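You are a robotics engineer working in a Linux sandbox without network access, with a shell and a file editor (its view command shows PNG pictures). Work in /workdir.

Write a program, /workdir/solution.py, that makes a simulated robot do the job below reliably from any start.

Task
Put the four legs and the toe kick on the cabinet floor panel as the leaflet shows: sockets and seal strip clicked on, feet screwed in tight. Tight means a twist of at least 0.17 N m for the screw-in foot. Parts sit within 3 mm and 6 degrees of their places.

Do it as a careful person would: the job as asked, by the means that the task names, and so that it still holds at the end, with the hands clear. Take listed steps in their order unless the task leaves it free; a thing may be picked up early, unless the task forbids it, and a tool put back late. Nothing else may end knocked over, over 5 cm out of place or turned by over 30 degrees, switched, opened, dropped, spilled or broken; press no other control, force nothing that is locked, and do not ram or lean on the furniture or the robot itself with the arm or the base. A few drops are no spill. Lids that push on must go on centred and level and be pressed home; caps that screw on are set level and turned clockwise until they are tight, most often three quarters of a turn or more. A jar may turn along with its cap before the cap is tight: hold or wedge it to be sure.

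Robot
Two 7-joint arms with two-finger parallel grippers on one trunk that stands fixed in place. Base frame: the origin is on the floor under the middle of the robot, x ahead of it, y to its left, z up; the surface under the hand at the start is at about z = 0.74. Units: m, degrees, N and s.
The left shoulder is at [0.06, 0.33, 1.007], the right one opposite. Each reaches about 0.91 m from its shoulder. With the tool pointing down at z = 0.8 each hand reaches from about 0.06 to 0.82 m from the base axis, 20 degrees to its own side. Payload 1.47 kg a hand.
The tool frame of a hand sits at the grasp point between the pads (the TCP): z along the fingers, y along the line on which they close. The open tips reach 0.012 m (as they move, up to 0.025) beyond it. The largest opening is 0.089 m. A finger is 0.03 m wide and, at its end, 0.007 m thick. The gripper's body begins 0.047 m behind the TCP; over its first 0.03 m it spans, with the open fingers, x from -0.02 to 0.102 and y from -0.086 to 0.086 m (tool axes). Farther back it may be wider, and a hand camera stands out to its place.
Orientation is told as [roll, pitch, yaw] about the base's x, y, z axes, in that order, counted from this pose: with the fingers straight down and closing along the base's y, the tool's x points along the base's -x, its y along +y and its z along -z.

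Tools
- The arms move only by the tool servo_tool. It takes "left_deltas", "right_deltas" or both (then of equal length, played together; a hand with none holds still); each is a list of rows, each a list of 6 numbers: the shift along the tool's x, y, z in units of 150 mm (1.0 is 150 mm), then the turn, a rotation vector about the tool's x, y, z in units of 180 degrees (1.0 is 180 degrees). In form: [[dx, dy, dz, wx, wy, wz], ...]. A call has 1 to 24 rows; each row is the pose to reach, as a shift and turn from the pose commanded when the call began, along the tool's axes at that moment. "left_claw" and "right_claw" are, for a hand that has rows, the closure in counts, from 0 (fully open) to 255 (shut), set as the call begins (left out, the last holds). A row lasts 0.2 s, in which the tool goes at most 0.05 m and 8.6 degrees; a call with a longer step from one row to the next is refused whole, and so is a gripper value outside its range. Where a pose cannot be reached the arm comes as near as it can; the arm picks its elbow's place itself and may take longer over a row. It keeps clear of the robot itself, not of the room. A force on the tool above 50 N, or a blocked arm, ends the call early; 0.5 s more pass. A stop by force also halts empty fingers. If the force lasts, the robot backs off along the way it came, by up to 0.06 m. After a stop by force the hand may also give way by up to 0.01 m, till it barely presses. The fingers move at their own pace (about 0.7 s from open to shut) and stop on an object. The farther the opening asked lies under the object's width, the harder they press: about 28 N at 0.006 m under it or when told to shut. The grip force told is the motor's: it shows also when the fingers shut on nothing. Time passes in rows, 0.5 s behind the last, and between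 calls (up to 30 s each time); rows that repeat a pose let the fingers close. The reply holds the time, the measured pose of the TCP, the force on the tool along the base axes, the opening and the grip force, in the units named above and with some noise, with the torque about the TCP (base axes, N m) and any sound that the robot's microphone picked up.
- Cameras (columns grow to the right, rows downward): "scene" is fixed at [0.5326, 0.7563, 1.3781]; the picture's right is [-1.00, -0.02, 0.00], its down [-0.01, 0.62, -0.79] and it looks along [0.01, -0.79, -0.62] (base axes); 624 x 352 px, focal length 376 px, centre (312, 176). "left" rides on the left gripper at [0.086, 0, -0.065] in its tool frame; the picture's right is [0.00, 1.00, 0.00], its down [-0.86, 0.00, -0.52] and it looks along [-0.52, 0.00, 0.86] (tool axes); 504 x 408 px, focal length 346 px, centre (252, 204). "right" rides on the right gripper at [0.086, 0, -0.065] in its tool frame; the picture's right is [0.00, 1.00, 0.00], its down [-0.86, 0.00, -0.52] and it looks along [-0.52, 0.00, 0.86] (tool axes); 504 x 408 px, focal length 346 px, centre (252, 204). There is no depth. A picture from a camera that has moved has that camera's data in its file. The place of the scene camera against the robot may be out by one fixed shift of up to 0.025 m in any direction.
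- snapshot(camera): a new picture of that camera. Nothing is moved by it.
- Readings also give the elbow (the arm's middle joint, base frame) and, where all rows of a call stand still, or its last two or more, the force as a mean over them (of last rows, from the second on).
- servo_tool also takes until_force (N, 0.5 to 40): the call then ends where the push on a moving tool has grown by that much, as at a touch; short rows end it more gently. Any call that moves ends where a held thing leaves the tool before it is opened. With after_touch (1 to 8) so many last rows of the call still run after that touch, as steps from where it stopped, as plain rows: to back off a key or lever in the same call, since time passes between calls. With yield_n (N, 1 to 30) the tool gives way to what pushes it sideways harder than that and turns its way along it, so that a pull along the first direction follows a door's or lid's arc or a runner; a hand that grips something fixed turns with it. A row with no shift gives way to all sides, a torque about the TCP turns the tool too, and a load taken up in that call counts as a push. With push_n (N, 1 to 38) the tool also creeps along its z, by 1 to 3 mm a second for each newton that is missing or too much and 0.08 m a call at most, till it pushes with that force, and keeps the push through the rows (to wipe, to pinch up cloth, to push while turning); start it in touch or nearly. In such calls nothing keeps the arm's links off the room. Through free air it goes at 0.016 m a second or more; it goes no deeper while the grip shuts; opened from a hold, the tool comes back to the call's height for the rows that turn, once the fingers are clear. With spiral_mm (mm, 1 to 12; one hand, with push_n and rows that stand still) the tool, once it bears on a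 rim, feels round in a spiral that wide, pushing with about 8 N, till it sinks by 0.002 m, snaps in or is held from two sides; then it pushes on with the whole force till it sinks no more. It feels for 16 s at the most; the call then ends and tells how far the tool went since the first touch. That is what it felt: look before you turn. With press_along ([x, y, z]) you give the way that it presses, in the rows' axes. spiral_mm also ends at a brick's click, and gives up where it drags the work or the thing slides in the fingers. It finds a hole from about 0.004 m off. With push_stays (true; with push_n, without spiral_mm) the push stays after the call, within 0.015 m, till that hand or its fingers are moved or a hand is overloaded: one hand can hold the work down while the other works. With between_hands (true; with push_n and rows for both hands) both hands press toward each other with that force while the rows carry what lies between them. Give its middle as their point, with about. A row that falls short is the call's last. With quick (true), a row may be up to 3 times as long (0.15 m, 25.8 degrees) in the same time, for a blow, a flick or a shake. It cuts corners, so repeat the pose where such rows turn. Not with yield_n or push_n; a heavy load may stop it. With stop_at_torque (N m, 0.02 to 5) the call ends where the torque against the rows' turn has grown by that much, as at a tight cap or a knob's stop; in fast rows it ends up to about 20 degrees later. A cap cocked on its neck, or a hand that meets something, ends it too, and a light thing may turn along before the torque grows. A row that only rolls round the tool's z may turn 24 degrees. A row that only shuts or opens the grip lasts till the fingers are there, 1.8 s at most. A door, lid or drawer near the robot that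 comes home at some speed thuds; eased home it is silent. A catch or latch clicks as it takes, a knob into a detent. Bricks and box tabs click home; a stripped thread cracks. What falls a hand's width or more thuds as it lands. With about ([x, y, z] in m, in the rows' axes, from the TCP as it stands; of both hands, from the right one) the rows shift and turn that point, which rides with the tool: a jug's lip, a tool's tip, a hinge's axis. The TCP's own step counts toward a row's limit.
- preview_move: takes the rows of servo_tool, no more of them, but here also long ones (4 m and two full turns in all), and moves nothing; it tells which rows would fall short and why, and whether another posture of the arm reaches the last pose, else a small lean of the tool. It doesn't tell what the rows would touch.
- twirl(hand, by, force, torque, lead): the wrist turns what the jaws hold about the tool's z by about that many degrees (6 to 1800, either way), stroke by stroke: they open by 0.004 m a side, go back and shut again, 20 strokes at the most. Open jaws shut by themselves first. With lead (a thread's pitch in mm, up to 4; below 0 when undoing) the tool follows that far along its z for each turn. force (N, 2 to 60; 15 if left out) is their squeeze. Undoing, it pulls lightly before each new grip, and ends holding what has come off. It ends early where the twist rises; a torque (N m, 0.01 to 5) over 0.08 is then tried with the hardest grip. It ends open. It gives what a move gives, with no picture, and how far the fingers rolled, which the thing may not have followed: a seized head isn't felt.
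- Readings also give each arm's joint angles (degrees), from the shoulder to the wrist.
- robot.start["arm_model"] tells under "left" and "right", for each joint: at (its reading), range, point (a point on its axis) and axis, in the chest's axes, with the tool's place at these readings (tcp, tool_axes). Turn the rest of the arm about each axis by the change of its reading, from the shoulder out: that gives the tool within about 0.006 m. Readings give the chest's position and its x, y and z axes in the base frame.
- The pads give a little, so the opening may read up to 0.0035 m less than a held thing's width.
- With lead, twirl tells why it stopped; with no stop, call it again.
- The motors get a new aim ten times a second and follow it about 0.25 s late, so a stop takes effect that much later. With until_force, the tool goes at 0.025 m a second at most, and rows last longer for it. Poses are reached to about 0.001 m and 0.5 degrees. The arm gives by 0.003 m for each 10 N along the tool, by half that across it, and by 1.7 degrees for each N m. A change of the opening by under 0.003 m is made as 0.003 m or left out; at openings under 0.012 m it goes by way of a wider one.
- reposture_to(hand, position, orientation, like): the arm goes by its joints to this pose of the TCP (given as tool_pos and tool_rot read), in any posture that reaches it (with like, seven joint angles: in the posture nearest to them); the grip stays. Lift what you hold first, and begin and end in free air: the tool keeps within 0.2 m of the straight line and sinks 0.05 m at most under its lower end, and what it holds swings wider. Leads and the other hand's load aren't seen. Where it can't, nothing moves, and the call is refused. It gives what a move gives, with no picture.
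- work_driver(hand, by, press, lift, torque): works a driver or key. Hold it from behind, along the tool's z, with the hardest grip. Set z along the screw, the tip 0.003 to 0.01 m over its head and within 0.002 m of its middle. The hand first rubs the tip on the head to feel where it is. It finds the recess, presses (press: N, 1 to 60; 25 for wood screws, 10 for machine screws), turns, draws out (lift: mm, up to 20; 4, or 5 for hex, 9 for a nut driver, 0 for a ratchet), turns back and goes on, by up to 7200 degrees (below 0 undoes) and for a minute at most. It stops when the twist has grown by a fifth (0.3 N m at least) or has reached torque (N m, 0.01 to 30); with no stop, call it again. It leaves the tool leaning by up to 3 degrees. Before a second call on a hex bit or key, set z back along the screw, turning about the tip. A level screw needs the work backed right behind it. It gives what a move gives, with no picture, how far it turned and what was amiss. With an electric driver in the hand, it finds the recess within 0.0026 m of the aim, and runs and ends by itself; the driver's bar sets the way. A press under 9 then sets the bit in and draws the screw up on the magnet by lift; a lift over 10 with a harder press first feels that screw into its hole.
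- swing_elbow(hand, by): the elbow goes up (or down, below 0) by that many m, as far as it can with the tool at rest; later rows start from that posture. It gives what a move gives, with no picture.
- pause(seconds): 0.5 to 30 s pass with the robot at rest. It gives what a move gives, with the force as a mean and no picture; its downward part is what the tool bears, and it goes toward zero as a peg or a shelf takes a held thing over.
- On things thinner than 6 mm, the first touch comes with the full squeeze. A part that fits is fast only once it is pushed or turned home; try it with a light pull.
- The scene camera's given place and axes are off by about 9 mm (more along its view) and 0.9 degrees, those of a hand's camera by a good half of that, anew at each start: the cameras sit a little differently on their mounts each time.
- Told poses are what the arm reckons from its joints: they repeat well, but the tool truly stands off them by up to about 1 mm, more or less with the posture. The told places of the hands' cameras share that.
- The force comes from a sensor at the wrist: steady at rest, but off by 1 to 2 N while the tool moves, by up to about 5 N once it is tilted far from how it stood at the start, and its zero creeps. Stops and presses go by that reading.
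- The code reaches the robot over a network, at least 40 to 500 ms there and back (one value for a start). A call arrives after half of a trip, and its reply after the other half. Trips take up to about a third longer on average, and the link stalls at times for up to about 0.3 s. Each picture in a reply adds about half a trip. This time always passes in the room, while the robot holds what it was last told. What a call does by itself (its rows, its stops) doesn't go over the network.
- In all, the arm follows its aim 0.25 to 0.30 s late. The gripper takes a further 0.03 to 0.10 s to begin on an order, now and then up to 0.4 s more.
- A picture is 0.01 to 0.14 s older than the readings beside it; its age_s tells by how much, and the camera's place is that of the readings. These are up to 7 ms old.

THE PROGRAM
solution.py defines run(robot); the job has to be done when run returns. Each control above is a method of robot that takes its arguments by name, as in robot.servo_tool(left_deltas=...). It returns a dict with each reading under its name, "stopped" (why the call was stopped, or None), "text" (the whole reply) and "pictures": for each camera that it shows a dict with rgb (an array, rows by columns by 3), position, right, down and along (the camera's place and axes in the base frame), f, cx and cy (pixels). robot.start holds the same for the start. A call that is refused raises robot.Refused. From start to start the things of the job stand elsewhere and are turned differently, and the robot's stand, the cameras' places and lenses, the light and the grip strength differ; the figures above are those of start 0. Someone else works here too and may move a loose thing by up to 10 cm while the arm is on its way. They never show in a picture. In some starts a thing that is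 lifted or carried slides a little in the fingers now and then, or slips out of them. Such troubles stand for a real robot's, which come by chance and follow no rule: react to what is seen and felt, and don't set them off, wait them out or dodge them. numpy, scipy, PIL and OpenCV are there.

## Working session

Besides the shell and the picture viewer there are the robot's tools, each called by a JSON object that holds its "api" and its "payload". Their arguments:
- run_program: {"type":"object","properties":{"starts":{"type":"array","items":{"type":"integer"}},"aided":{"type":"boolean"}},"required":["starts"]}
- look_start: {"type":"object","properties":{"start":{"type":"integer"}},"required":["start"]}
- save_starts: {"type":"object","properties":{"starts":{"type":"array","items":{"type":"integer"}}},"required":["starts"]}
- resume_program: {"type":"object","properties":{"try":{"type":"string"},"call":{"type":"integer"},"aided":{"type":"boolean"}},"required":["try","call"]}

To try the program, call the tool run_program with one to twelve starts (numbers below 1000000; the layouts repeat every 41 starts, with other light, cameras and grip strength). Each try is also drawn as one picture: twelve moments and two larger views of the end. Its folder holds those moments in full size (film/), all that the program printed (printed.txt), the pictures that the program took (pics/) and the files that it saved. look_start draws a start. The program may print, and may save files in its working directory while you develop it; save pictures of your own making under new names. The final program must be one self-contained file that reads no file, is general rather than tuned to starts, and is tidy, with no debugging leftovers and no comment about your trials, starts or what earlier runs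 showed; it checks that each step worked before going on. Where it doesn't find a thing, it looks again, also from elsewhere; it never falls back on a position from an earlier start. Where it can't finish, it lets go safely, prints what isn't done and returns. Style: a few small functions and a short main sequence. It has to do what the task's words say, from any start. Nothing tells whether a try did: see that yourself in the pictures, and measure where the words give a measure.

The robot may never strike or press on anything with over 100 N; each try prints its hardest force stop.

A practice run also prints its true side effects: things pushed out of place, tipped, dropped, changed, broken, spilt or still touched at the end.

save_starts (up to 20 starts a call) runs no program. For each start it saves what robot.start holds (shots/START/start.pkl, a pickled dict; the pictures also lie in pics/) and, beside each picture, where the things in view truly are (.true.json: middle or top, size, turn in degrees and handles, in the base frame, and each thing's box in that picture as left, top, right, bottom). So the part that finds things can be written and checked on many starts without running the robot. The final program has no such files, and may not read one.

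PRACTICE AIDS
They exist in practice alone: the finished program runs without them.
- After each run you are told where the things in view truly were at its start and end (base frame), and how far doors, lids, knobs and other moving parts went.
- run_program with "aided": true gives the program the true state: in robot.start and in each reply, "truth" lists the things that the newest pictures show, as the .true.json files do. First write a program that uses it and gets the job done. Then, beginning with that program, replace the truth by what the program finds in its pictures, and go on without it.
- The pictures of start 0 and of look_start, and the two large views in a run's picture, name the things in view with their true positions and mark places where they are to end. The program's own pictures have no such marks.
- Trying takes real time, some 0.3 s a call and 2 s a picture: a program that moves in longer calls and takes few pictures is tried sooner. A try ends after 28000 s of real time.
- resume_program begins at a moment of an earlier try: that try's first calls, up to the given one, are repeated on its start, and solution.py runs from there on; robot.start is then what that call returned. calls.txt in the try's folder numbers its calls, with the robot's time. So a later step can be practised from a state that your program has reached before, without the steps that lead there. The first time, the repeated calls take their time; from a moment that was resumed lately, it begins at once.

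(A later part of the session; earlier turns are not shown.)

```bash
cd /workdir; cat src/h_job.py src/i_steps.py src/z_main.py; cat dev/proxy.py dev/resume.sh dev/lg.sh dev/tile.py dev/v.py
```

```text
# ---------------------------------------------------------------- the state of the work

class Job:
    """What is known about the work: the panel, the parts on it, and the loose parts."""

    def __init__(self, robot):
        self.arms = [Arm(robot, side) for side in ("left", "right")]
        self.busy = self.arms[0]
        self.panel = None
        self.mounted, self.loose = [], []

    def assembly(self):
        return [Thing(PANEL, self.panel)] + [part.moved(self.panel) for part in self.mounted]

    def things(self):
        return self.assembly()[1:] + self.loose

    def vacant(self, kind):
        return [place for place in kind.places
                if not any(part.kind is kind and distance(part.pose, place) < 0.03 for part in self.mounted)]

    def go(self, arm, goal, opening=None):
        """Take this arm to the goal over everything on the table, after the other has made room."""
        if arm is not self.busy:
            self.go(self.busy, self.busy.park())
            self.busy.straighten()
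            self.busy = arm
        hang = arm.tool[2, 3] - arm.load().heights()[0] if arm.held else 0.0
        top = max([TABLE + KICKS.stored] + [part.heights()[1] for part in self.things()])
        arm.travel(goal, top + max(hang, 0.025) + 0.03, opening)

    def look(self, arm, tool):
        self.go(arm, tool, None if arm.held else OPEN)
        return arm.snap()


def set_up(job):
    """Find the panel, and calibrate each camera on it before that hand looks over its board."""
    for arm in job.arms:
        arm.straighten()
    for arm in job.arms:
        for x, y in (0.54, 0.02), (0.44, 0.0), (0.60, 0.12), (0.58, -0.12), (0.42, 0.12), (0.42, -0.12):
            if job.panel is None:
                job.panel = find_panel(job.look(arm, arm.aim(np.array([x, y, TABLE]), 0.46, 20.0, 30.0)))
        if job.panel is None:
            raise Trouble("the floor panel was not found")
        job.go(arm, arm.park())
        job.panel = calibrate(arm, job.panel)
        side = np.sign(arm.shoulder[1])
        middle = job.panel[:3, 3] + [-0.015, 0.31 * side, 0.0]
        views = [job.look(arm, arm.aim(middle, 0.40, wind * side, lean)) for wind, lean in ((-70, 25), (0, 15), (70, 15))]
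        for kind in (SOCKETS, CLIPS, KICKS) if side > 0 else (TUBES, FEET, STRIPS):
            job.loose += find_parts(kind, views, middle, 0.28, job.loose)


def measure_loose(job, part, views):
    others = [BOARD] + near(job.things(), part.pose)
    frame, support = fit([part], views, (0.003, 0.003, 0.001, 0, 0, 3), others)
    LOG.note("loose", part.kind.name, desc(inv(part.pose) @ frame), round(support, 2))  # dev
    LOG.draw(views[-1], [Part(part.kind, frame)], others, "loose %.2f" % support)  # dev
    if support < 0.4:
        raise Trouble(f"the {part.kind.name} is not where it was")
    part.pose = frame


def measure_held(arm, view):
    """Fit the held part, which may have slid or turned between the fingers."""
    kind = arm.held.kind
    spins = (0, 30, 60) if kind is TUBES else (0,)
    fits = [fit([Part(kind, raised(arm.load().pose, -drop) @ pose(yaw=spin))], [view],
                (0.002, 0.001, 0.002, 0.5, 2, 10 if kind is TUBES else 2), axes=arm.tool[:3, :3])
            for drop in (0.0, 0.004) for spin in spins]
    frame, support = max(fits, key=lambda result: result[1])
    LOG.note("held", kind.name, desc(inv(arm.tool) @ frame @ inv(arm.held.pose)), desc(inv(arm.load().pose) @ frame), np.array([f[1] for f in fits]))  # dev
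    LOG.draw(view, [Part(kind, frame)], [], "held %.2f" % support)  # dev
    if support < 0.35:
        raise Trouble(f"the {kind.name} is not seen between the fingers")
    arm.held.pose = inv(arm.tool) @ frame


def measure_panel(job, arm, view):
    """Fit the panel with all that is on it; returns its pose as this view has it."""
    others = job.loose + ([arm.load()] if arm.held else [])
    frame, support = fit(job.assembly(), [view], (0.003, 0.003, 0.001, 0.2, 0.2, 1), others)
    LOG.note("panel", desc(frame), round(support, 2))  # dev
    LOG.draw(view, [Thing(PANEL, frame)] + [part.moved(frame) for part in job.mounted], others, "panel %.2f" % support)  # dev
    if support < 0.4:
        raise Trouble("the panel is not where it was")
    job.panel = pose(*frame[:3, 3], yaw_of(frame))
    return frame


def measure_goal(job, arm, view, place):
    """Where the held part has to go, from the panel and the part that takes it."""
    panel = measure_panel(job, arm, view)
    goal = pose(*(panel @ place)[:3, 3], yaw_of(panel @ place))
    mate = {TUBES: SOCKETS, CLIPS: TUBES, FEET: TUBES, STRIPS: KICKS}.get(arm.held.kind)
    parts = [part.moved(panel) for part in job.mounted]
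    for part in parts:
        if part.kind is mate and np.linalg.norm((part.pose - goal)[:2, 3]) < 0.02:
            others = [arm.load()] + near(parts, part.pose)
            frame, support = fit([part], [view], (0.001, 0.001, 0.0003, 0, 0, 0.5), others, reaches=(3, 2, 2))
            LOG.note("mate", desc(inv(part.pose) @ frame), round(support, 2))  # dev
            goal = pose(*frame[:2, 3], goal[2, 3], yaw_of(goal) + wrap(yaw_of(frame) - yaw_of(part.pose)))
    return goal


# ---------------------------------------------------------------- handling the parts

def pick(job, arm, part, hold):
    kind = part.kind
    measure_loose(job, part, [job.look(arm, drawn_back(part.pose @ hold))])
    tool = part.pose @ hold
    arm.move(raised(tool, kind.depth + 0.01), opening=kind.width + SPREAD)
    if arm.move(tool, until_force=6)["stopped"]:
        raise Trouble(f"the fingers met something on the way down to the {kind.name}")
    arm.move(tool)
    arm.play([arm.tool], opening=0.0)
    if abs(arm.opening - kind.width) > 0.005:
        raise Trouble(f"the fingers shut to {arm.opening:.3f} m on the {kind.name}")
    job.loose.remove(part)
    arm.held = part.moved(inv(arm.tool))
    arm.held.pose[1, 3] = 0.0
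    arm.move(arm.within_reach(raised(arm.tool, 0.025)), step=0.008)


def press(arm, force, **options):
    down = (arm.tool[:3, :3].T @ [0.0, 0.0, -1.0]).tolist()
    return arm.play([arm.tool] * 8, push_n=force, press_along=down, **options)


def insert(arm, goal):
    """Lower the held part into its place and push it home."""
    kind = arm.held.kind
    tool = goal @ inv(arm.held.pose)

    def gap():
        LOG.note("off", desc(inv(goal) @ arm.load().pose))  # dev
        return arm.tool[2, 3] - tool[2, 3]

    arm.move(raised(tool, kind.entry + 0.012))
    gap()  # dev
    arm.move(raised(tool, kind.entry + 0.005))
    gap()  # dev
    arm.move(raised(tool, kind.entry + 0.002))
    gap()  # dev
    heard = [arm.move(raised(tool, -0.003), step=0.003, until_force=4).get("heard")]
    if gap() > kind.entry - 0.003:
        heard.append(press(arm, 8.0, spiral_mm=4).get("heard"))
    if gap() > kind.entry - 0.003:
        raise Trouble(f"the {kind.name} does not go in")
    if kind.push or gap() > 0.002:
        heard.append(press(arm, kind.push or 10.0).get("heard"))
    if gap() > 0.002 or kind.clicks and not any(heard):
        raise Trouble(f"the {kind.name} does not go home")


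def release(arm):
    part, arm.held = arm.load(), None
    arm.play([arm.tool], opening=min(OPEN, part.kind.width + SPREAD))
    arm.move(arm.within_reach(raised(arm.tool, part.kind.depth + 0.008)))
    return part


def check(job, arm, kind, place, tool):
    """Look at a part in its place and note how it sits."""
    view = job.look(arm, drawn_back(tool))
    part = Part(kind, place)
    panel = measure_panel(job, arm, view)
    frame, support = fit([part.moved(panel)], [view], (0.002, 0.002, 0.001, 0.5, 0.5, 3), job.things())
    part.pose = inv(panel) @ frame
    LOG.note("check", kind.name, desc(inv(place) @ part.pose), round(support, 2))  # dev
    LOG.draw(view, [Part(kind, frame)], job.things(), "check %.2f" % support)  # dev
    if support < 0.35 or distance(part.pose, place) > 0.003:
        raise Trouble(f"the {kind.name} does not sit in its place")
    job.mounted.append(part if kind in (CLIPS, KICKS) else Part(kind, place))


def mount_one(job, kind):
    _, arm, part, hold, place = max((best_way(job, kind, place) for place in job.vacant(kind)), key=lambda way: way[0])
    LOG.note("=====", kind.name, arm.side, "cost %.1f" % _, desc(part.pose), "->", desc(place), "lean", round(tilt_of(hold @ DOWN)))  # dev
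    pick(job, arm, part, hold)
    view = job.look(arm, drawn_back(job.panel @ place @ hold))
    measure_held(arm, view)
    place = min(turned_places(kind, place), key=lambda turned: abs(wrap(yaw_of(job.panel @ turned) - yaw_of(arm.load().pose))))
    insert(arm, measure_goal(job, arm, view, place))
    tool = arm.tool
    release(arm)
    check(job, arm, kind, place, tool)
    if kind is FEET:
        tighten(job, job.mounted[-1])


PITCH = 0.005


def screw_stance(job, foot):
    """The arm and the lean that allow the widest strokes, and how far these go to each side."""
    options = []
    for arm, lean in itertools.product(job.arms, LEANS):
        easy = arm.easy_yaw(foot[:3, 3])
        span = 0
        while span < 120 and arm.stretch(pose(*foot[:3, 3]) @ grip(FEET, easy + span + 20, 0.0, lean)) < STRETCH - 0.008:
            span += 4
        options.append((span - 6 * lean + 10 * (arm is job.busy) - 500 * (span < 30), arm, lean, span))
    return max(options, key=lambda option: option[0])[1:]


def tighten(job, foot):
    """Screw the foot in, stroke by stroke."""
    arm, lean, span = screw_stance(job, job.panel @ foot.pose)
    LOG.note("----- screw", arm.side, lean, span)  # dev
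    easy = arm.easy_yaw((job.panel @ foot.pose)[:3, 3])
    view = job.look(arm, drawn_back(pose(*(job.panel @ foot.pose)[:3, 3]) @ grip(FEET, easy + span, 0.0, lean)))
    top = pose(*(measure_panel(job, arm, view) @ foot.pose)[:3, 3])
    hold = grip(FEET, easy + span, 0.0, lean)
    arm.move(raised(top @ hold, 0.025), opening=FEET.width + SPREAD)

    def turned(angle):
        return top @ pose(z=-PITCH * angle / 360, yaw=-angle) @ inv(top) @ arm.tool

    for _ in range(1800 // (2 * span) + 1):
        arm.move(top @ hold)
        arm.move(top @ hold)
        arm.play([arm.tool], opening=0.0)
        start = arm.tool
        stopped = arm.play([turned(angle) for angle in range(8, 2 * span + 1, 8)], stop_at_torque=0.12)["stopped"]
        for _ in range(10 if stopped else 0):
            if arm.torque[2] > 0.25:
                break
            arm.play([turned(3)] * 3)
        tight = arm.torque[2] > 0.25
        top = raised(top, arm.tool[2, 3] - start[2, 3] + 0.0003 * arm.force[2])
        arm.play([arm.tool], opening=FEET.width + SPREAD)
        if tight:
            break
    arm.move(arm.within_reach(raised(arm.tool, 0.025)))
    LOG.note("top", desc(inv(job.panel) @ top))  # dev
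    job.mounted.remove(foot)
    check(job, arm, FEET, raised(foot.pose, -0.018), arm.tool)


def run(robot):
    robot = Logged(robot)  # dev
    job = LOG.resume(Job, robot)  # dev
    try:
        if job.panel is None:  # dev
            set_up(job)
        for kind in KINDS:
            while job.vacant(kind):
                LOG.save(job)  # dev
                mount_one(job, kind)
    except Trouble as trouble:
        print("Not finished:", trouble)
    for arm in job.arms:
        arm.move(raised(arm.tool, 0.03))
    job.go(job.busy, job.busy.park())

# ---------------------------------------------------------------- dev logging
class Logged:
    KEYS = ('tool_pos', 'tool_rot', 'contact_force', 'ft_torque', 'grip_width', 'joint angles')
    def __init__(self, robot):
        self._r = robot; self.start = robot.start; self.Refused = robot.Refused
        self.n = 0; self.f = open('log.txt', 'w')
        global LOG
        LOG = self
    def note(self, *a):
        with np.printoptions(precision=4, suppress=True, linewidth=250):
            print('#', *a, file=self.f, flush=True)
    def save(self, job):
        import pickle
        st = dict(panel=job.panel, busy=job.arms.index(job.busy), mounts=[a.mount for a in job.arms],
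                  mounted=[(KINDS.index(p.kind), p.pose) for p in job.mounted], loose=[(KINDS.index(p.kind), p.pose) for p in job.loose])
        pickle.dump(st, open(f'state_{self.n}.pkl', 'wb')); self.note('STATE', self.n)
    def resume(self, Job, robot):
        import pickle
        job = Job(robot)
        if 'RESUME' in globals():
            self.n, blob = RESUME; st = pickle.loads(blob)
            job.panel = st['panel']; job.busy = job.arms[st['busy']]
            for a, m in zip(job.arms, st['mounts']): a.mount = m
            job.mounted = [Part(KINDS[k], f) for k, f in st['mounted']]; job.loose = [Part(KINDS[k], f) for k, f in st['loose']]
        return job
    def draw(self, v, things, others=(), txt=''):
        im = (255 * (v.rgb / 255) ** 0.6).astype(np.uint8)
        e = np.vstack([t.edges(v.eye) for t in things]); e = e[v.shows(e[:, :3], (*things, *others))]
        px = v.project(e[:, :3])
        c = (px.max(0) + px.min(0)) / 2 if len(px) else np.array([252, 204]); h = max(np.ptp(px, axis=0).max() / 2 + 25, 50) if len(px) else 250
        S = 400; k = S / (2 * h); A = np.array([[k, 0, S / 2 - k * c[0]], [0, k, S / 2 - k * c[1]]])
        out = cv2.warpAffine(im, A, (S, S), flags=cv2.INTER_CUBIC)
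        for p in px @ A[:, :2].T + A[:, 2]: cv2.circle(out, (int(round(p[0] * 8)), int(round(p[1] * 8))), 7, (255, 0, 0), -1, cv2.LINE_AA, 3)
        cv2.putText(out, f'{self.n} {txt}', (3, 14), 0, 0.5, (255, 255, 0), 1, cv2.LINE_AA)
        self.k = self.__dict__.get('k', 0) + 1
        cv2.imwrite(f'fit_{self.n:04d}_{self.k:03d}_{txt.split()[0]}.jpg', out[..., ::-1])
    def __getattr__(self, name):
        fn = getattr(self._r, name)
        def call(**kw):
            try:
                r = fn(**kw)
            except Exception as e:
                self.note('REFUSED', name, e); raise
            self.n += 1
            args = ','.join(f"{k}={len(v) if k.endswith('deltas') else (np.round(v, 3).tolist() if isinstance(v, (list, float)) else v)}" for k, v in kw.items())
            s = f"{self.n} {name} {args}"
            sides = [h for h in ('left', 'right') if h + '_deltas' in kw or kw.get('hand') == h] or (['left', 'right'] if name == 'pause' else [])
            if 't' in r:
                s += f" t={r['t']}"
                for h in sides:
                    s += ' | ' + ' '.join(str(r.get(h + '_' + k)).replace(' ', '') for k in self.KEYS)
            extra = [l for l in r['text'].split('\n') if not l.startswith(('t:', 'left_', 'right_', 'chest', 'taken')) and 'joints allow' not in l]
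            if extra: s += ' >> ' + ' / '.join(extra)
            s = s.replace('the force on the tool changed by as much as was asked', 'TOUCH').replace("the commanded pose now lies on the row's line, as far along as the tool got", 'cmd=line').replace('the commanded pose is now the measured one', 'cmd=meas').replace('it sank and bears again, or is held from two sides', 'SANK').replace(' (left hand)', '').replace(' (right hand)', '').replace('stopped in row', 'row')
            s = s.replace("the commanded pose now lies on the row's line, as far along as the tool got", 'cmd=line').replace('the commanded pose now lies on the rows line, as far along as the tool got', 'cmd=line')
            print(s, file=self.f, flush=True)
            return r
        return call


def desc(T):
    e = Rotation.from_matrix(T[:3, :3]).as_euler('xyz', degrees=True)
    return '[%.1f %.1f %.1f | %.1f %.1f %.1f]' % (*1000 * T[:3, 3], *e)


#!/bin/bash
# resume.sh rundir n : build a development program that goes on from a saved state
cd /workdir; dev/build.sh
python3 -c "
import sys
print('RESUME = (%s, %r)' % ('$2', open('runs/$1/state_$2.pkl','rb').read()))" >> solution.py
#!/bin/bash
# lg.sh run [from [to]]
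d=$(ls -d /workdir/runs/$1* | tail -1)
awk -v a=${2:-0} -v b=${3:-100000} '/^[0-9]/{n=$1} n>=a && n<=b' $d/log.txt | grep -v "^[0-9]* snapshot" | sed "s/servo_tool //; s/_deltas//; s/'//g; s/left/L/g; s/right/R/g" | if [ -z "$J" ]; then sed -E 's/ \[[-0-9.]+(,[-0-9.]+){6}\]//g'; else cat; fi | cut -c1-${W:-330}
import sys, numpy as np
from PIL import Image, ImageDraw
# usage: tile.py cols scale [r] files...
cols=int(sys.argv[1]); sc=float(sys.argv[2]); fs=sys.argv[3:]
rot=False
if fs[0]=='r': rot=True; fs=fs[1:]
ims=[]
for f in fs:
    im=Image.open(f).convert('RGB')
    if rot: im=im.rotate(180)
    im=im.resize((int(im.width*sc),int(im.height*sc)),Image.BICUBIC)
    ImageDraw.Draw(im).text((4,4),f.split('/')[-1],fill=(255,255,0))
    ims.append(im)
W=max(i.width for i in ims);H=max(i.height for i in ims)
rows=(len(ims)+cols-1)//cols
M=Image.new('RGB',(W*cols,H*rows))
for k,im in enumerate(ims): M.paste(im,((k%cols)*W,(k//cols)*H))
M.save('/workdir/dev/m.png')
import sys,json,pickle,glob,time; sys.path.insert(0,'/workdir/dev')
from PIL import Image, ImageDraw
import u
class LOG:
    note=staticmethod(print); draw=staticmethod(lambda *a: None)
for f in sorted(glob.glob('/workdir/src/[a-y]_*.py')): exec(compile(open(f).read(),f,'exec'))
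np.set_printoptions(precision=4,suppress=True,linewidth=200)
M0={'left':twist(np.array([4.783,-1.135,3.95])/1000,np.radians([0.173,-0.024,-0.098])),'right':twist(np.array([-1.217,2.272,5.897])/1000,np.radians([0.245,0.04,0.152]))}
NOM=np.eye(4);NOM[:3,:3]=np.array([[0,-0.8565,-0.5162],[1,0,0],[0,-0.5162,0.8565]]);NOM[:3,3]=[0.0868,0,-0.0655]
def V(f,w=0.0888,mount=None):
    p=u.load(f if f.startswith('/') else '/workdir/runs/'+f); side='left' if 'left' in f else 'right'
    v=View(p,M0[side] if mount is None else mount); v.tool=v.told@inv(NOM); v.blockers=fingers(v.tool,w); return v
def show(v,things,others=(),box=None,sc=3,gamma=0.6,blk=False,txt=''):
    im=(255*(v.rgb/255)**gamma).astype(np.uint8)
    e=np.vstack([t.edges(v.eye) for t in things]); e=e[v.shows(e[:,:3],(*things,*others))]
    px=v.project(e[:,:3])
    if blk: px=np.vstack([px]+[v.project(t.edges(v.eye)[:,:3]) for t in v.blockers])
    if box is None:
        c=(px.max(0)+px.min(0))/2 if len(px) else np.array([252,204]); h=max(np.ptp(px,axis=0).max()/2+12,30) if len(px) else 200
    else: c,h=np.array(box[:2]),box[2]
    S=480; k=S/(2*h)
    A=np.array([[k,0,S/2-k*c[0]],[0,k,S/2-k*c[1]]])
    out=cv2.warpAffine(im,A,(S,S),flags=cv2.INTER_CUBIC)
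    for p in px@A[:,:2].T+A[:,2]:
        if abs(p).max()<2000: cv2.circle(out,(int(round(p[0]*8)),int(round(p[1]*8))),9,(255,0,0),-1,cv2.LINE_AA,3)
    cv2.putText(out,txt,(3,14),0,0.45,(255,255,0),1,cv2.LINE_AA)
    return out
def save(ims,cols=4,scale=1):
    ims=list(ims)
    while len(ims)%cols: ims.append(ims[0]*0)
    M=np.vstack([np.hstack(ims[i:i+cols]) for i in range(0,len(ims),cols)])
    if scale!=1: M=cv2.resize(M,None,fx=scale,fy=scale,interpolation=cv2.INTER_AREA)
    Image.fromarray(M).save('/workdir/dev/m.png')
def desc(T):
    e=Rotation.from_matrix(T[:3,:3]).as_euler('xyz',degrees=True)
    return '[%.4f %.4f %.4f | %.1f %.1f %.2f]'%(*T[:3,3],*e)
```

```bash
cd /workdir; ls runs/013_start0 runs/012_start0 | head -80; dev/lg.sh 013 | head -120; cat dev/exp_main.py
```

```text
runs/012_start0:
calls.txt
film
film.png
fit_0047_001_loose.jpg
fit_0055_002_held.jpg
fit_0055_003_panel.jpg
log.txt
pics
printed.txt
solution.py
state_44.pkl

runs/013_start0:
calls.txt
film
film.png
log.txt
pics
printed.txt
solution.py
1 reposture_to hand=L,position=[0.3, 0.479, 1.037],orientation=[0.0, 0.0, 180.0],like=[0.0, -30.0, 0.0, 130.0, 0.0, 70.0, 0.0] t=3.5 | [0.2999,0.4793,1.0368] [0.1,0.0,179.8] [-0.4,0.2,0.0] [-0.02,-0.03,0.01] 0.0888
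2 L_claw=254,L=11 t=7.1 | [0.47,0.5206,0.7752] [-0.2,-0.1,-155.1] [0.3,-0.3,0.4] [0.04,0.04,0.01] 0.0
3 until_force=2,L=11 t=9.6 | [0.4703,0.5198,0.7642] [-0.2,0.0,-155.1] [0.3,-0.3,0.7] [0.04,0.02,0.0] 0.0 >> row 8: TOUCH; cmd=line
4 L=3 t=11.0 | [0.4702,0.5198,0.7641] [-0.1,0.0,-155.1] [-3.2,-1.8,9.5] [-0.01,0.16,0.0] 0.0
# x 0.47 cmd [ 0.  0. -4.] meas [-0.1  0.  -0.1] F [-3.7 -0.3  9.5] rot [-0.1 -0.   0. ]
5 L=3 t=12.4 | [0.4702,0.5198,0.7641] [-0.1,0.0,-155.1] [-7.3,-3.4,18.1] [-0.07,0.21,-0.01] 0.0
# x 0.47 cmd [ 0.  0. -8.] meas [-0.1  0.  -0.1] F [-8.1 -0.  18.1] rot [-0.1 -0.   0. ]
6 L=3 t=13.9 | [0.4702,0.5198,0.7641] [-0.1,0.0,-155.1] [-11.1,-5.1,27.2] [-0.1,0.31,-0.03] 0.0
# x 0.47 cmd [  0.   0. -12.] meas [-0.1  0.  -0.1] F [-12.2   0.   27.2] rot [-0.1 -0.   0. ]
7 L=3 t=15.3 | [0.4702,0.5198,0.7641] [-0.1,0.0,-155.1] [-6.8,-3.1,24.8] [-0.1,0.37,-0.02] 0.0
# x 0.47 cmd [ -2.   0. -12.] meas [-0.1  0.  -0.1] F [-7.5  0.  24.8] rot [-0.1 -0.   0. ]
8 L=3 t=16.8 | [0.4701,0.5198,0.7641] [0.0,0.1,-155.1] [-2.6,-2.1,22.9] [-0.18,0.4,0.02] 0.0
# x 0.47 cmd [ -4.   0. -12.] meas [-0.2  0.1 -0.1] F [-3.2 -0.8 22.9] rot [-0.2 -0.1 -0. ]
9 L=3 t=18.2 | [0.47,0.5197,0.7642] [-0.1,0.5,-155.1] [1.0,-0.3,20.8] [-0.13,0.29,0.01] 0.0
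# x 0.47 cmd [ -6.   0. -12.] meas [-0.3  0.   0. ] F [ 0.8 -0.7 20.8] rot [-0.1 -0.5 -0. ]
10 L=3 t=19.6 | [0.4703,0.5199,0.769] [0.0,0.1,-155.0] [0.1,0.1,0.1] [-0.01,0.01,0.0] 0.0
# x 0.47 cmd [0. 0. 5.] meas [0.  0.1 4.8] F [0.1 0.  0.1] rot [-0.2 -0.1  0.1]
11 until_force=38,L=23 t=22.9 | [0.4704,0.5204,0.7644] [0.1,-0.1,-155.0] [-2.1,-0.3,4.6] [0.0,0.07,0.0] 0.0 >> row 12: TOUCH; cmd=line
12 L=1 t=23.9 | [0.4694,0.5196,0.7926] [-0.4,0.2,-155.0] [0.6,-0.2,-0.2] [0.01,0.09,0.0] 0.0
# after [-0.9  0.2 28.4]
13 L_claw=254,L=15 t=27.9 | [0.6201,0.5198,0.7751] [-0.2,0.0,-101.5] [0.0,0.2,-0.1] [-0.03,0.0,0.0] 0.0
14 until_force=2,L=11 t=30.4 | [0.6204,0.5199,0.7641] [-0.2,0.1,-101.5] [0.3,-0.1,0.5] [0.0,0.06,0.01] 0.0 >> row 8: TOUCH; cmd=line
15 L=3 t=31.9 | [0.6205,0.5199,0.7641] [-0.1,0.0,-101.5] [-3.0,-1.4,7.5] [-0.04,0.18,0.02] 0.0
# x 0.62 cmd [ 0.  0. -4.] meas [ 0.1 -0.   0. ] F [-3.3 -0.4  7.5] rot [-0.1 -0.  -0. ]
16 L=3 t=33.3 | [0.6206,0.5199,0.7641] [-0.1,0.0,-101.5] [-7.0,-2.8,14.5] [-0.07,0.23,-0.01] 0.0
# x 0.62 cmd [ 0.  0. -8.] meas [ 0.2 -0.1  0. ] F [-7.5 -0.4 14.5] rot [-0.1 -0.  -0. ]
17 L=3 t=34.7 | [0.6206,0.5199,0.7641] [-0.1,0.0,-101.5] [-10.8,-4.2,21.1] [-0.1,0.32,0.0] 0.0
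# x 0.62 cmd [  0.   0. -12.] meas [ 0.2 -0.1  0. ] F [-11.6  -0.5  21.1] rot [-0.1 -0.  -0. ]
18 L=3 t=36.1 | [0.6206,0.52,0.764] [-0.1,0.0,-101.5] [-14.6,-5.7,28.3] [-0.11,0.41,-0.01] 0.0
# x 0.62 cmd [  0.   0. -16.] meas [ 0.2  0.  -0.1] F [-15.7  -0.7  28.3] rot [-0.1 -0.  -0. ]
19 L=3 t=37.6 | [0.6205,0.52,0.764] [0.2,0.1,-101.5] [-10.6,-3.4,26.3] [-0.18,0.33,-0.02] 0.0
# x 0.62 cmd [ -2.   0. -16.] meas [ 0.1  0.1 -0.1] F [-11.1   0.2  26.3] rot [-0.2 -0.3 -0. ]
20 L=3 t=39.1 | [0.6204,0.5199,0.7641] [0.4,0.1,-101.5] [-5.3,-1.1,23.8] [-0.21,0.28,-0.02] 0.0
# x 0.62 cmd [ -4.   0. -16.] meas [0. 0. 0.] F [-5.4  0.7 23.8] rot [-0.3 -0.5 -0. ]
21 L=3 t=40.5 | [0.6203,0.5199,0.7641] [0.6,0.2,-101.5] [-3.0,-0.5,22.6] [-0.21,0.23,-0.02] 0.0
# x 0.62 cmd [ -6.   0. -16.] meas [-0.1  0.   0. ] F [-3.   0.5 22.6] rot [-0.3 -0.7 -0. ]
22 L=3 t=41.9 | [0.6209,0.5196,0.7689] [0.1,-0.1,-101.0] [0.4,-0.2,0.3] [0.03,0.06,0.01] 0.0
# x 0.62 cmd [0. 0. 5.] meas [ 0.4 -0.4  4.8] F [ 0.3 -0.3  0.3] rot [-0.3 -0.2  0.5]
23 until_force=38,L=23 t=45.6 | [0.6214,0.5198,0.7641] [0.1,0.0,-101.5] [-1.5,-0.7,3.6] [0.02,0.1,0.02] 0.0 >> row 14: TOUCH; cmd=line
24 L=1 t=46.8 | [0.6199,0.5203,0.7935] [-0.2,0.1,-101.5] [0.1,-0.2,0.7] [0.02,0.01,0.01] 0.0
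# after [-0.3  0.5 29.4]
25 L_claw=254,L=24 t=52.4 | [0.7303,0.5194,0.8995] [0.0,-0.2,105.6] [0.3,0.2,-0.4] [-0.03,0.05,0.0] 0.0
26 L_claw=254,L=4 t=54.1 | [0.7301,0.5196,0.7753] [0.0,-0.2,105.7] [0.2,0.0,0.9] [0.0,-0.01,0.0] 0.0
27 until_force=2,L=11 t=56.5 | [0.7293,0.5196,0.764] [0.2,0.0,105.9] [0.0,-0.2,0.5] [0.03,-0.03,0.01] 0.0 >> row 8: TOUCH; cmd=line
28 L=3 t=57.9 | [0.7297,0.5197,0.764] [0.1,-0.1,106.0] [-2.5,-0.7,5.3] [0.04,0.04,0.03] 0.0
# x 0.73 cmd [ 0.  0. -4.] meas [ 0.4 -0.   0. ] F [-2.6  0.   5.3] rot [ 0.1 -0.1  0.1]
29 L=3 t=59.3 | [0.7304,0.5199,0.7639] [0.0,-0.1,106.0] [-4.7,-1.8,10.3] [0.05,0.15,0.05] 0.0
# x 0.73 cmd [ 0.  0. -8.] meas [ 1.1 -0.  -0.1] F [-5.  -0.5 10.3] rot [ 0.1 -0.2  0.1]
30 L=3 t=60.8 | [0.7305,0.5199,0.7639] [-0.1,-0.1,106.0] [-8.5,-2.9,15.6] [0.05,0.25,0.05] 0.0
# x 0.73 cmd [  0.   0. -12.] meas [ 1.2 -0.  -0.1] F [-9.  -0.5 15.6] rot [ 0.1 -0.3  0.1]
31 L=3 t=62.3 | [0.7308,0.52,0.7639] [-0.1,-0.1,106.0] [-11.8,-3.8,21.0] [0.02,0.32,0.06] 0.0
# x 0.73 cmd [  0.   0. -16.] meas [ 1.6 -0.  -0.1] F [-12.4  -0.4  21. ] rot [ 0.1 -0.3  0.1]
32 L=3 t=63.7 | [0.7313,0.5201,0.7638] [-0.2,-0.1,106.0] [-14.9,-4.3,26.4] [-0.03,0.37,0.04] 0.0
# x 0.73 cmd [  0.   0. -20.] meas [ 2.1 -0.1 -0.2] F [-15.5  -0.1  26.4] rot [ 0.1 -0.4  0.1]
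33 L=3 t=65.1 | [0.7314,0.5201,0.7638] [-0.2,-0.1,106.0] [-17.6,-5.5,31.5] [-0.03,0.47,0.05] 0.0
# x 0.73 cmd [  0.   0. -24.] meas [ 2.2 -0.1 -0.2] F [-18.4  -0.5  31.5] rot [ 0.1 -0.4  0.1]
34 L=3 t=66.5 | [0.7312,0.5201,0.7638] [-0.6,-0.1,106.0] [-12.5,-3.6,29.8] [-0.02,0.37,0.05] 0.0
# x 0.73 cmd [ -2.   0. -24.] meas [ 2.  -0.  -0.2] F [-13.   -0.1  29.8] rot [ 0.1 -0.8  0.1]
35 L=3 t=68.0 | [0.7311,0.52,0.7638] [-1.0,-0.1,106.0] [-7.1,-1.8,27.3] [0.02,0.26,0.01] 0.0
# x 0.73 cmd [ -4.   0. -24.] meas [ 1.8 -0.1 -0.2] F [-7.3  0.2 27.3] rot [ 0.1 -1.2  0.1]
36 L=3 t=69.5 | [0.7309,0.52,0.7639] [-1.4,0.0,106.0] [-2.5,-1.1,25.5] [0.06,0.16,0.04] 0.0
# x 0.73 cmd [ -6.   0. -24.] meas [ 1.6 -0.1 -0.1] F [-2.7 -0.4 25.5] rot [ 0.  -1.6  0.1]
37 L=3 t=70.9 | [0.7297,0.5197,0.7688] [0.2,0.0,105.9] [0.6,-0.1,-0.2] [0.01,0.07,0.0] 0.0
# x 0.73 cmd [0. 0. 5.] meas [ 0.4 -0.   4.8] F [ 0.6 -0.3 -0.2] rot [ 0.  0. -0.]
38 until_force=38,L=23 t=75.0 | [0.7308,0.5201,0.7639] [0.2,0.0,106.0] [-0.5,-0.5,2.5] [0.06,0.07,0.01] 0.0 >> row 17: TOUCH; cmd=line
39 L=1 t=76.8 | [0.7278,0.5198,0.7917] [0.2,0.0,105.9] [0.2,0.1,0.2] [0.0,0.02,0.0] 0.0
# after [-1.4  0.6 27.7]
40 L_claw=254,L=19 t=81.4 | [0.7809,0.5201,0.7768] [0.4,14.1,-165.0] [0.0,0.0,0.9] [0.0,0.01,-0.01] 0.0
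41 until_force=2,L=11 t=83.6 | [0.7801,0.52,0.7668] [0.1,14.0,-165.1] [0.4,0.4,1.1] [-0.03,0.04,0.0] 0.0 >> row 6: TOUCH; cmd=line
42 L=3 t=85.0 | [0.7805,0.52,0.7668] [0.1,14.1,-165.1] [-2.0,-0.1,5.1] [-0.07,0.14,-0.01] 0.0
# x 0.78 cmd [ 0.  0. -4.] meas [ 0.4 -0.1  0. ] F [-2.   0.4  5.1] rot [ 0.  -0.1  0. ]
43 L=3 t=86.5 | [0.7805,0.52,0.7668] [0.0,14.2,-165.1] [-3.6,-0.1,9.4] [-0.05,0.22,-0.01] 0.0
# x 0.78 cmd [ 0.  0. -8.] meas [ 0.4 -0.1  0. ] F [-3.5  0.8  9.4] rot [ 0.1 -0.2  0. ]
44 L=3 t=87.9 | [0.7805,0.52,0.7668] [0.0,14.2,-165.1] [-7.0,-0.9,14.3] [-0.08,0.33,0.0] 0.0
# x 0.78 cmd [  0.   0. -12.] meas [ 0.4 -0.1  0. ] F [-7.   0.9 14.3] rot [ 0.1 -0.2  0. ]
45 L=3 t=89.3 | [0.7806,0.52,0.7668] [0.0,14.2,-165.1] [-10.2,-1.8,19.2] [-0.1,0.48,-0.01] 0.0
# x 0.78 cmd [  0.   0. -16.] meas [ 0.5 -0.1  0. ] F [-10.3   0.9  19.2] rot [ 0.1 -0.2  0. ]
46 L=3 t=90.9 | [0.781,0.5201,0.7667] [0.0,14.2,-165.1] [-12.9,-2.3,24.0] [-0.16,0.59,-0.02] 0.0
# x 0.78 cmd [  0.   0. -20.] meas [ 0.9 -0.1 -0.1] F [-13.1   1.1  24. ] rot [ 0.1 -0.2  0. ]
47 L=3 t=92.4 | [0.7814,0.5202,0.7667] [0.0,14.2,-165.1] [-15.6,-3.1,29.0] [-0.18,0.71,-0.01] 0.0
# x 0.78 cmd [  0.   0. -24.] meas [ 1.3 -0.1 -0.1] F [-15.9   1.   29. ] rot [ 0.1 -0.2  0. ]
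48 L=3 t=93.9 | [0.7813,0.5202,0.7667] [0.0,14.5,-165.1] [-12.5,-2.6,27.5] [-0.19,0.63,-0.01] 0.0
# x 0.78 cmd [ -2.   0. -24.] meas [ 1.2 -0.1 -0.1] F [-12.7   0.7  27.5] rot [ 0.1 -0.5  0. ]
49 L=3 t=95.4 | [0.7811,0.5201,0.7668] [0.0,14.9,-165.1] [-6.8,-0.8,25.5] [-0.1,0.47,-0.03] 0.0
# x 0.78 cmd [ -4.   0. -24.] meas [ 1.  -0.2  0. ] F [-6.8  1.  25.5] rot [ 0.1 -0.9  0. ]
50 L=3 t=96.8 | [0.7809,0.5201,0.7668] [0.0,15.4,-165.1] [-2.6,0.0,24.1] [-0.09,0.28,0.0] 0.0
# x 0.78 cmd [ -6.   0. -24.] meas [ 0.8 -0.1  0. ] F [-2.5  0.7 24.1] rot [ 0.1 -1.4  0. ]
51 L=3 t=99.0 | [0.7815,0.52,0.7732] [0.1,14.1,-165.1] [0.4,-0.2,0.4] [0.03,0.07,0.01] 0.0
# x 0.78 cmd [0. 0. 5.] meas [ 1.4 -0.4  6.4] F [ 0.3 -0.3  0.4] rot [ 0.  -0.1  0. ]
52 until_force=38,L=24 t=103.6 | [0.7812,0.5199,0.7669] [0.1,13.8,-165.1] [-1.8,-0.1,4.1] [-0.08,0.12,-0.01] 0.0 >> row 19: TOUCH; cmd=line
53 L=1 t=105.5 | [0.7787,0.5199,0.7941] [0.1,14.0,-165.1] [0.3,0.3,0.2] [-0.04,0.06,-0.01] 0.0
# after [-1.4  0.3 27.3]
54 L=18 t=110.8 | [0.3,0.4796,1.0376] [-0.3,0.3,179.7] [0.3,0.0,0.1] [0.0,0.04,0.0] 0.0
def run(robot):
    robot = Logged(robot)
    arm = Arm(robot, 'left'); arm.straighten()
    for x, lean, wind in ((0.47, 0, 0), (0.62, 0, 60), (0.73, 0, -90), (0.78, 14, 0)):
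        p = np.array([x, 0.52, 0.740 + 0.035])
        tool = hand_pose(p, arm.easy_yaw(p) + wind, lean)
        arm.travel(tool, 0.9, 0.0)
        arm.move(raised(tool, -0.02), step=0.002, until_force=2)
        t0 = arm.tool; rad = unit((p - arm.shoulder) * [1, 1, 0]); tan = np.array([-rad[1], rad[0], 0]); B = np.array([rad, tan, [0, 0, 1]])
        cmd = np.zeros(3)
        def step(d):
            nonlocal cmd
            cmd = cmd + d
            arm.play([pose(*(B.T @ d)) @ arm.tool] * 3)
            LOG.note('x', x, 'cmd', 1000 * cmd, 'meas', np.round(1000 * B @ (arm.tool[:3, 3] - t0[:3, 3]), 1), 'F', np.round(B @ arm.force, 1), 'rot', np.round(np.degrees(B @ turn_of(arm.tool @ inv(t0))), 1))
        for k in range(8):
            step(np.array([0, 0, -0.004]))
            if arm.force[2] > 27: break
        for k in range(3): step(np.array([-0.002, 0, 0]))
        step(-cmd + [0, 0, 0.005])
        arm.move(raised(t0, -0.04), step=0.002, until_force=38)
        arm.move(raised(t0, 0.03))
        LOG.note('after', np.round(1000 * B @ (arm.tool[:3, 3] - t0[:3, 3]), 1))
    arm.travel(arm.park(), 0.95)
```

View /workdir/start0/pics/000_scene.png

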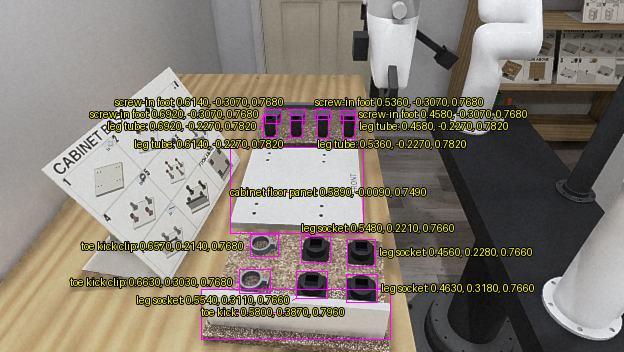

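```bash
cd /workdir; W=260 dev/lg.sh 012_start20 40 100 | head -110
```

```text
# calibrate R [8, 8, 7, 8, 8, 8] [-0.0003 -0.0003 -0.0034  0.0065 -0.0002 -0.0035  0.3887  0.0056  0.7589 89.721 ] 0.13108596864473368
41 R_claw=0,R=17 t=80.9 | [0.3706,-0.3131,1.0622] [0.1,24.7,-105.3] [-0.7,0.9,-0.4] [-0.1,-0.1,-0.07] 0.0888
43 R_claw=0,R=12 t=84.1 | [0.4168,-0.3013,1.0582] [-0.2,15.1,-175.4] [-0.3,-0.5,0.0] [0.07,-0.04,0.01] 0.0888
45 R_claw=0,R=12 t=87.2 | [0.3911,-0.3431,1.0584] [0.2,15.0,114.7] [0.4,-0.4,0.4] [0.08,0.07,-0.01] 0.0888
# candidate tube [312.5 -231.9 818.8 | -0.0 0.0 -1.2] 0.78 0.93
# candidate tube [546.7 -251.9 818.8 | -0.0 -0.0 4.1] 0.75 0.87
# candidate tube [390.5 -238.6 819.1 | 0.0 0.0 0.3] 0.73 0.85
# candidate tube [468.5 -245.4 819.4 | -0.0 -0.0 0.6] 0.73 0.9
# candidate tube [243.7 -76.3 819.1 | 0.0 -0.0 -0.1] 0.2 0.15
# candidate tube [310.3 -316.1 818.9 | 0.0 0.0 0.1] 0.19 0.2
# candidate foot [305.3 -310.9 790.3 | -0.0 -0.0 0.3] 0.65 0.58
# candidate foot [382.6 -317.9 790.2 | 0.0 0.0 0.3] 0.63 0.53
# candidate foot [540.4 -331.0 790.0 | 0.0 0.0 0.0] 0.63 0.7
# candidate foot [463.1 -324.2 790.2 | 0.0 -0.0 0.5] 0.62 0.49
# candidate foot [474.9 -250.4 790.6 | 0.0 -0.0 0.4] 0.29 0.35
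# candidate foot [313.9 -224.8 791.0 | 0.0 -0.0 0.1] 0.29 0.25
# candidate seal strip [415.8 -404.4 781.5 | 0.0 0.0 175.1] 0.66 0.86
# candidate seal strip [414.1 -422.3 780.2 | 0.0 -0.0 175.1] 0.47 0.58
# candidate seal strip [399.4 -161.4 778.0 | -0.0 -0.0 179.7] 0.38 0.26
# STATE 46
# ===== socket L cost 0.3 [332.5 224.8 783.7 | 0.0 0.0 -87.5] -> [-105.0 100.0 24.0 | 0.0 0.0 0.0] lean 0
47 R=11 t=92.7 | [0.3004,-0.4788,1.0364] [0.1,0.1,-180.0] [0.2,0.3,0.0] [-0.05,0.03,-0.01] 0.0888
48 reposture_to hand=R,position=[0.3, -0.479, 1.037],orientation=[0.0, 0.0, 180.0],like=[0.0, -30.0, 0.0, 130.0, 0.0, 70.0, 0.0] t=94.4 | [0.3,-0.4784,1.0371] [0.2,0.0,-179.9] [-0.2,0.4,-0.1] [-0.06,-0.02,-0.01] 0.0888
49 L_claw=0,L=10 t=97.0 | [0.3323,0.2244,0.8893] [-0.3,0.0,-132.3] [0.1,-0.3,-0.1] [0.05,0.02,0.0] 0.0888
# loose socket [-0.2 -0.9 0.0 | 0.0 0.0 -0.0] 0.84
51 L_claw=77,L=2 t=98.2 | [0.3321,0.2248,0.818] [-0.1,0.1,-132.4] [0.4,-0.2,0.1] [0.02,0.04,0.01] 0.062
52 until_force=6,L=1 t=100.0 | [0.3309,0.2249,0.7895] [0.3,-0.1,-132.4] [-0.1,-0.3,-0.3] [0.03,0.0,0.01] 0.062
53 L=1 t=100.8 | [0.3325,0.2245,0.7905] [0.1,0.0,-132.6] [-0.2,-0.2,0.0] [0.03,-0.02,0.0] 0.062
54 L_claw=254,L=1 t=102.6 | [0.3323,0.2244,0.7904] [0.1,0.0,-132.6] [-0.2,-0.3,0.0] [0.05,-0.05,-0.01] 0.044
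55 L=4 t=104.0 | [0.332,0.2248,0.8154] [0.1,-0.1,-132.7] [0.3,-0.3,-0.5] [0.04,0.05,0.01] 0.044
56 L=24 t=109.4 | [0.2948,-0.0477,0.917] [0.1,0.0,74.0] [-0.1,-0.5,-0.2] [0.02,0.0,0.0] 0.044
57 L=5 t=111.0 | [0.2888,-0.099,0.8892] [0.0,-0.1,44.6] [0.1,-0.4,-0.5] [0.06,0.02,0.01] 0.044
# held socket [-0.8 1.3 0.4 | 0.2 0.5 0.0] [1.4 0.3 -0.4 | 0.2 0.4 -0.0] [0.6642 0.6501]
# panel [388.3 7.7 758.6 | -0.3 0.3 90.5] 0.64
59 L=2 t=112.5 | [0.2892,-0.0983,0.8116] [0.3,-0.6,45.2] [0.4,0.2,-0.7] [-0.01,0.07,0.0] 0.044
# off [1.3 0.1 21.8 | -0.1 -0.1 -0.1]
60 L=1 t=113.3 | [0.2895,-0.1002,0.8063] [0.4,-0.7,45.3] [0.1,-0.3,-0.4] [0.04,0.02,0.0] 0.044
# off [-0.6 -0.1 16.5 | -0.1 -0.3 -0.0]
61 L=1 t=114.1 | [0.2891,-0.0999,0.8032] [0.0,-0.1,45.8] [0.1,-0.2,-0.5] [0.03,0.03,0.0] 0.044
# off [-0.4 0.3 13.4 | 0.1 0.4 0.4]
62 until_force=4,L=6 t=115.5 | [0.2899,-0.0998,0.7995] [0.1,-0.1,45.4] [0.1,0.0,0.5] [0.04,0.02,0.0] 0.044 >> row 4: TOUCH; cmd=line
# off [-0.3 -0.5 9.7 | 0.2 0.4 0.1]
63 push_n=8.0,press_along=[0.002, -0.002, 1.0],spiral_mm=4,L=8 t=132.7 | [0.2868,-0.1012,0.7929] [-0.5,-0.1,45.5] [4.9,-4.1,5.5] [-0.03,-0.1,-0.08] 0.044 >> the L tool went since the first touch: [-0.0033, -0.0012, -0.0067]
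# off [-1.7 2.5 3.1 | -0.3 0.8 0.1]
64 push_n=38.0,press_along=[0.002, 0.009, 1.0],L=8 t=135.0 | [0.2868,-0.1015,0.7862] [-0.1,0.0,45.6] [-0.4,8.8,38.0] [0.37,0.36,-0.08] 0.044 >> heard: snap
# off [-2.0 2.6 -3.6 | 0.1 0.6 0.2]
65 L_claw=77,L=1 t=137.5 | [0.2862,-0.101,0.7864] [-0.1,0.0,45.6] [0.2,0.1,0.0] [-0.01,0.01,0.0] 0.062
66 L=1 t=138.3 | [0.2821,-0.0965,0.7912] [0.4,-0.1,45.6] [0.2,0.1,0.1] [-0.02,0.02,0.0] 0.062
67 L_claw=0,L=5 t=139.9 | [0.2865,-0.1019,0.8858] [0.0,-0.1,45.6] [0.2,-0.2,0.2] [0.02,0.03,0.01] 0.0888
# panel [384.8 4.1 758.2 | -0.2 0.2 90.4] 0.7
# check socket [0.3 -0.4 -0.4 | 0.1 0.1 0.1] 0.74
# STATE 68
# ===== socket R cost 0.3 [424.6 228.8 783.9 | 0.0 0.0 -87.4] -> [105.0 100.0 24.0 | 0.0 0.0 180.0] lean 0
69 L=20 t=144.9 | [0.301,0.479,1.0371] [0.3,0.0,-179.9] [0.3,-0.2,0.2] [0.03,0.03,0.0] 0.0888
70 reposture_to hand=L,position=[0.3, 0.479, 1.037],orientation=[0.0, 0.0, 180.0],like=[0.0, -30.0, 0.0, 130.0, 0.0, 70.0, 0.0] t=146.0 | [0.2997,0.4783,1.0372] [0.3,0.0,-180.0] [0.2,-0.3,0.4] [0.05,0.03,0.0] 0.0888
71 R_claw=0,R=21 t=150.9 | [0.4245,0.2286,0.8902] [0.1,-0.2,-42.3] [0.2,0.2,0.0] [-0.04,0.02,0.0] 0.0888
# loose socket [0.5 -0.1 -0.2 | -0.0 0.0 -0.7] 0.84
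73 R_claw=77,R=2 t=152.7 | [0.4246,0.2282,0.8173] [0.0,0.1,-43.1] [0.2,0.1,0.0] [-0.03,0.03,-0.01] 0.062
74 until_force=6,R=1 t=154.4 | [0.4241,0.2282,0.7895] [-0.1,0.1,-43.0] [-0.2,0.1,0.2] [-0.02,-0.02,-0.01] 0.062
75 R=1 t=155.2 | [0.4254,0.2285,0.7908] [-0.1,0.1,-43.1] [0.2,0.3,0.2] [-0.04,0.03,-0.01] 0.062
76 R_claw=254,R=1 t=156.8 | [0.4253,0.2284,0.7906] [-0.1,0.1,-43.0] [0.1,0.3,0.1] [-0.03,0.0,0.0] 0.044
77 R=4 t=158.2 | [0.4254,0.2282,0.8157] [-0.1,0.1,-43.0] [0.1,0.3,-0.4] [-0.04,0.01,-0.01] 0.044
78 R=9 t=160.6 | [0.2828,0.1093,0.888] [0.3,-0.2,-44.4] [0.0,0.2,-0.2] [-0.03,0.02,-0.01] 0.044
# held socket [-1.0 -0.1 -0.0 | 0.1 0.2 0.0] [0.8 0.6 0.0 | -0.2 0.1 -0.0] [0.5022 0.4078]
# panel [385.0 2.5 758.8 | 0.0 0.0 89.7] 0.72
80 R=2 t=161.9 | [0.286,0.1082,0.8129] [0.1,0.0,-45.2] [-0.2,0.4,-0.5] [-0.06,-0.02,0.0] 0.044
# off [0.3 0.8 23.2 | 0.1 0.2 0.0]
81 R=1 t=162.8 | [0.2849,0.1086,0.8054] [0.0,0.0,-45.2] [0.0,0.2,-0.2] [-0.03,0.0,-0.01] 0.044
# off [-0.1 -0.4 15.7 | -0.0 0.1 0.0]
82 R=1 t=163.6 | [0.2847,0.1082,0.8026] [-0.5,0.1,-45.7] [-0.1,0.1,-0.2] [-0.02,0.0,-0.01] 0.044
# off [0.3 -0.6 12.9 | -0.4 -0.2 -0.5]
83 until_force=4,R=6 t=164.9 | [0.2857,0.1081,0.7988] [-0.4,-0.4,-45.2] [0.2,0.1,-0.1] [-0.05,0.01,-0.01] 0.044 >> row 4: TOUCH; cmd=line
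# off [0.5 0.4 9.1 | -0.0 -0.5 0.0]
84 push_n=8.0,press_along=[0.007, 0.007, 1.0],spiral_mm=4,R=8 t=182.2 | [0.2864,0.1091,0.7919] [-0.4,0.0,-45.0] [-5.6,4.7,5.2] [-0.11,0.17,-0.36] 0.044 >> the R tool went since the first touch: [0.0008, 0.001, -0.0071]
# off [-0.6 1.1 2.2 | -0.3 -0.2 0.2]
85 push_n=38.0,press_along=[0.0, 0.007, 1.0],R=8 t=184.4 | [0.2872,0.1091,0.7856] [-0.1,0.0,-44.4] [-13.2,-11.4,37.9] [-0.29,0.36,-0.07] 0.0436 >> heard: snap
# off [-0.6 1.9 -4.1 | -0.1 0.0 0.8]
86 R_claw=77,R=1 t=186.3 | [0.287,0.1089,0.7857] [0.0,0.0,-44.4] [-0.1,0.1,0.1] [-0.01,-0.02,0.0] 0.062
87 R=1 t=187.1 | [0.2905,0.1051,0.7924] [-0.2,-0.5,-44.9] [0.0,0.2,0.1] [-0.03,0.01,-0.01] 0.062
88 R_claw=0,R=5 t=188.7 | [0.2884,0.1102,0.886] [-0.2,0.2,-44.5] [0.0,0.2,-0.1] [-0.04,0.0,0.0] 0.0888
# panel [385.5 4.3 758.8 | -0.0 0.0 89.8] 0.65
# check socket [0.2 0.3 -0.5 | -0.1 0.1 0.2] 0.88
# STATE 89
# ===== socket L cost 0.3 [328.5 314.9 784.0 | 0.0 0.0 -87.5] -> [105.0 -55.0 24.0 | 0.0 0.0 0.0] lean 0
90 R=21 t=193.9 | [0.301,-0.4796,1.0365] [-0.3,0.2,-179.9] [0.0,0.3,-0.1] [-0.05,-0.01,-0.01] 0.0888
91 reposture_to hand=R,position=[0.3, -0.479, 1.037],orientation=[0.0, 0.0, 180.0],like=[0.0, -30.0, 0.0, 130.0, 0.0, 70.0, 0.0] t=194.8 | [0.2995,-0.4781,1.0366] [0.0,-0.2,-179.9] [0.2,0.3,0.0] [-0.04,0.02,-0.01] 0.0888
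92 L_claw=0,L=16 t=198.7 | [0.3282,0.3153,0.8908] [0.2,-0.1,77.4] [0.3,-0.1,0.0] [0.02,0.04,0.01] 0.0888
# loose socket [-2.4 1.4 0.1 | -0.0 -0.0 0.1] 0.79
94 L_claw=77,L=2 t=199.9 | [0.3299,0.3169,0.8168] [0.2,-0.1,77.5] [0.2,-0.4,0.1] [0.05,0.03,0.02] 0.062
95 until_force=6,L=1 t=201.6 | [0.3299,0.318,0.791] [-0.3,0.2,77.6] [0.2,-0.4,0.2] [0.06,0.02,0.0] 0.062
96 L=1 t=202.4 | [0.3307,0.3168,0.7902] [0.0,-0.2,77.5] [0.3,-0.2,0.0] [0.02,0.03,0.01] 0.062
97 L_claw=254,L=1 t=204.2 | [0.3304,0.3169,0.7901] [0.0,-0.2,77.5] [0.2,-0.2,0.1] [0.04,0.03,0.01] 0.044
98 L=4 t=205.6 | [0.3299,0.3164,0.8151] [0.0,-0.2,77.5] [0.3,0.0,-0.2] [0.0,0.04,0.0] 0.044
99 L=24 t=211.1 | [0.4283,0.1362,0.9178] [0.1,-0.3,-127.1] [0.3,-0.4,-0.3] [0.04,0.03,0.0] 0.044
100 L=4 t=212.5 | [0.4401,0.1084,0.889] [0.1,0.1,-105.3] [0.3,0.0,0.1] [0.0,0.02,0.0] 0.044
```

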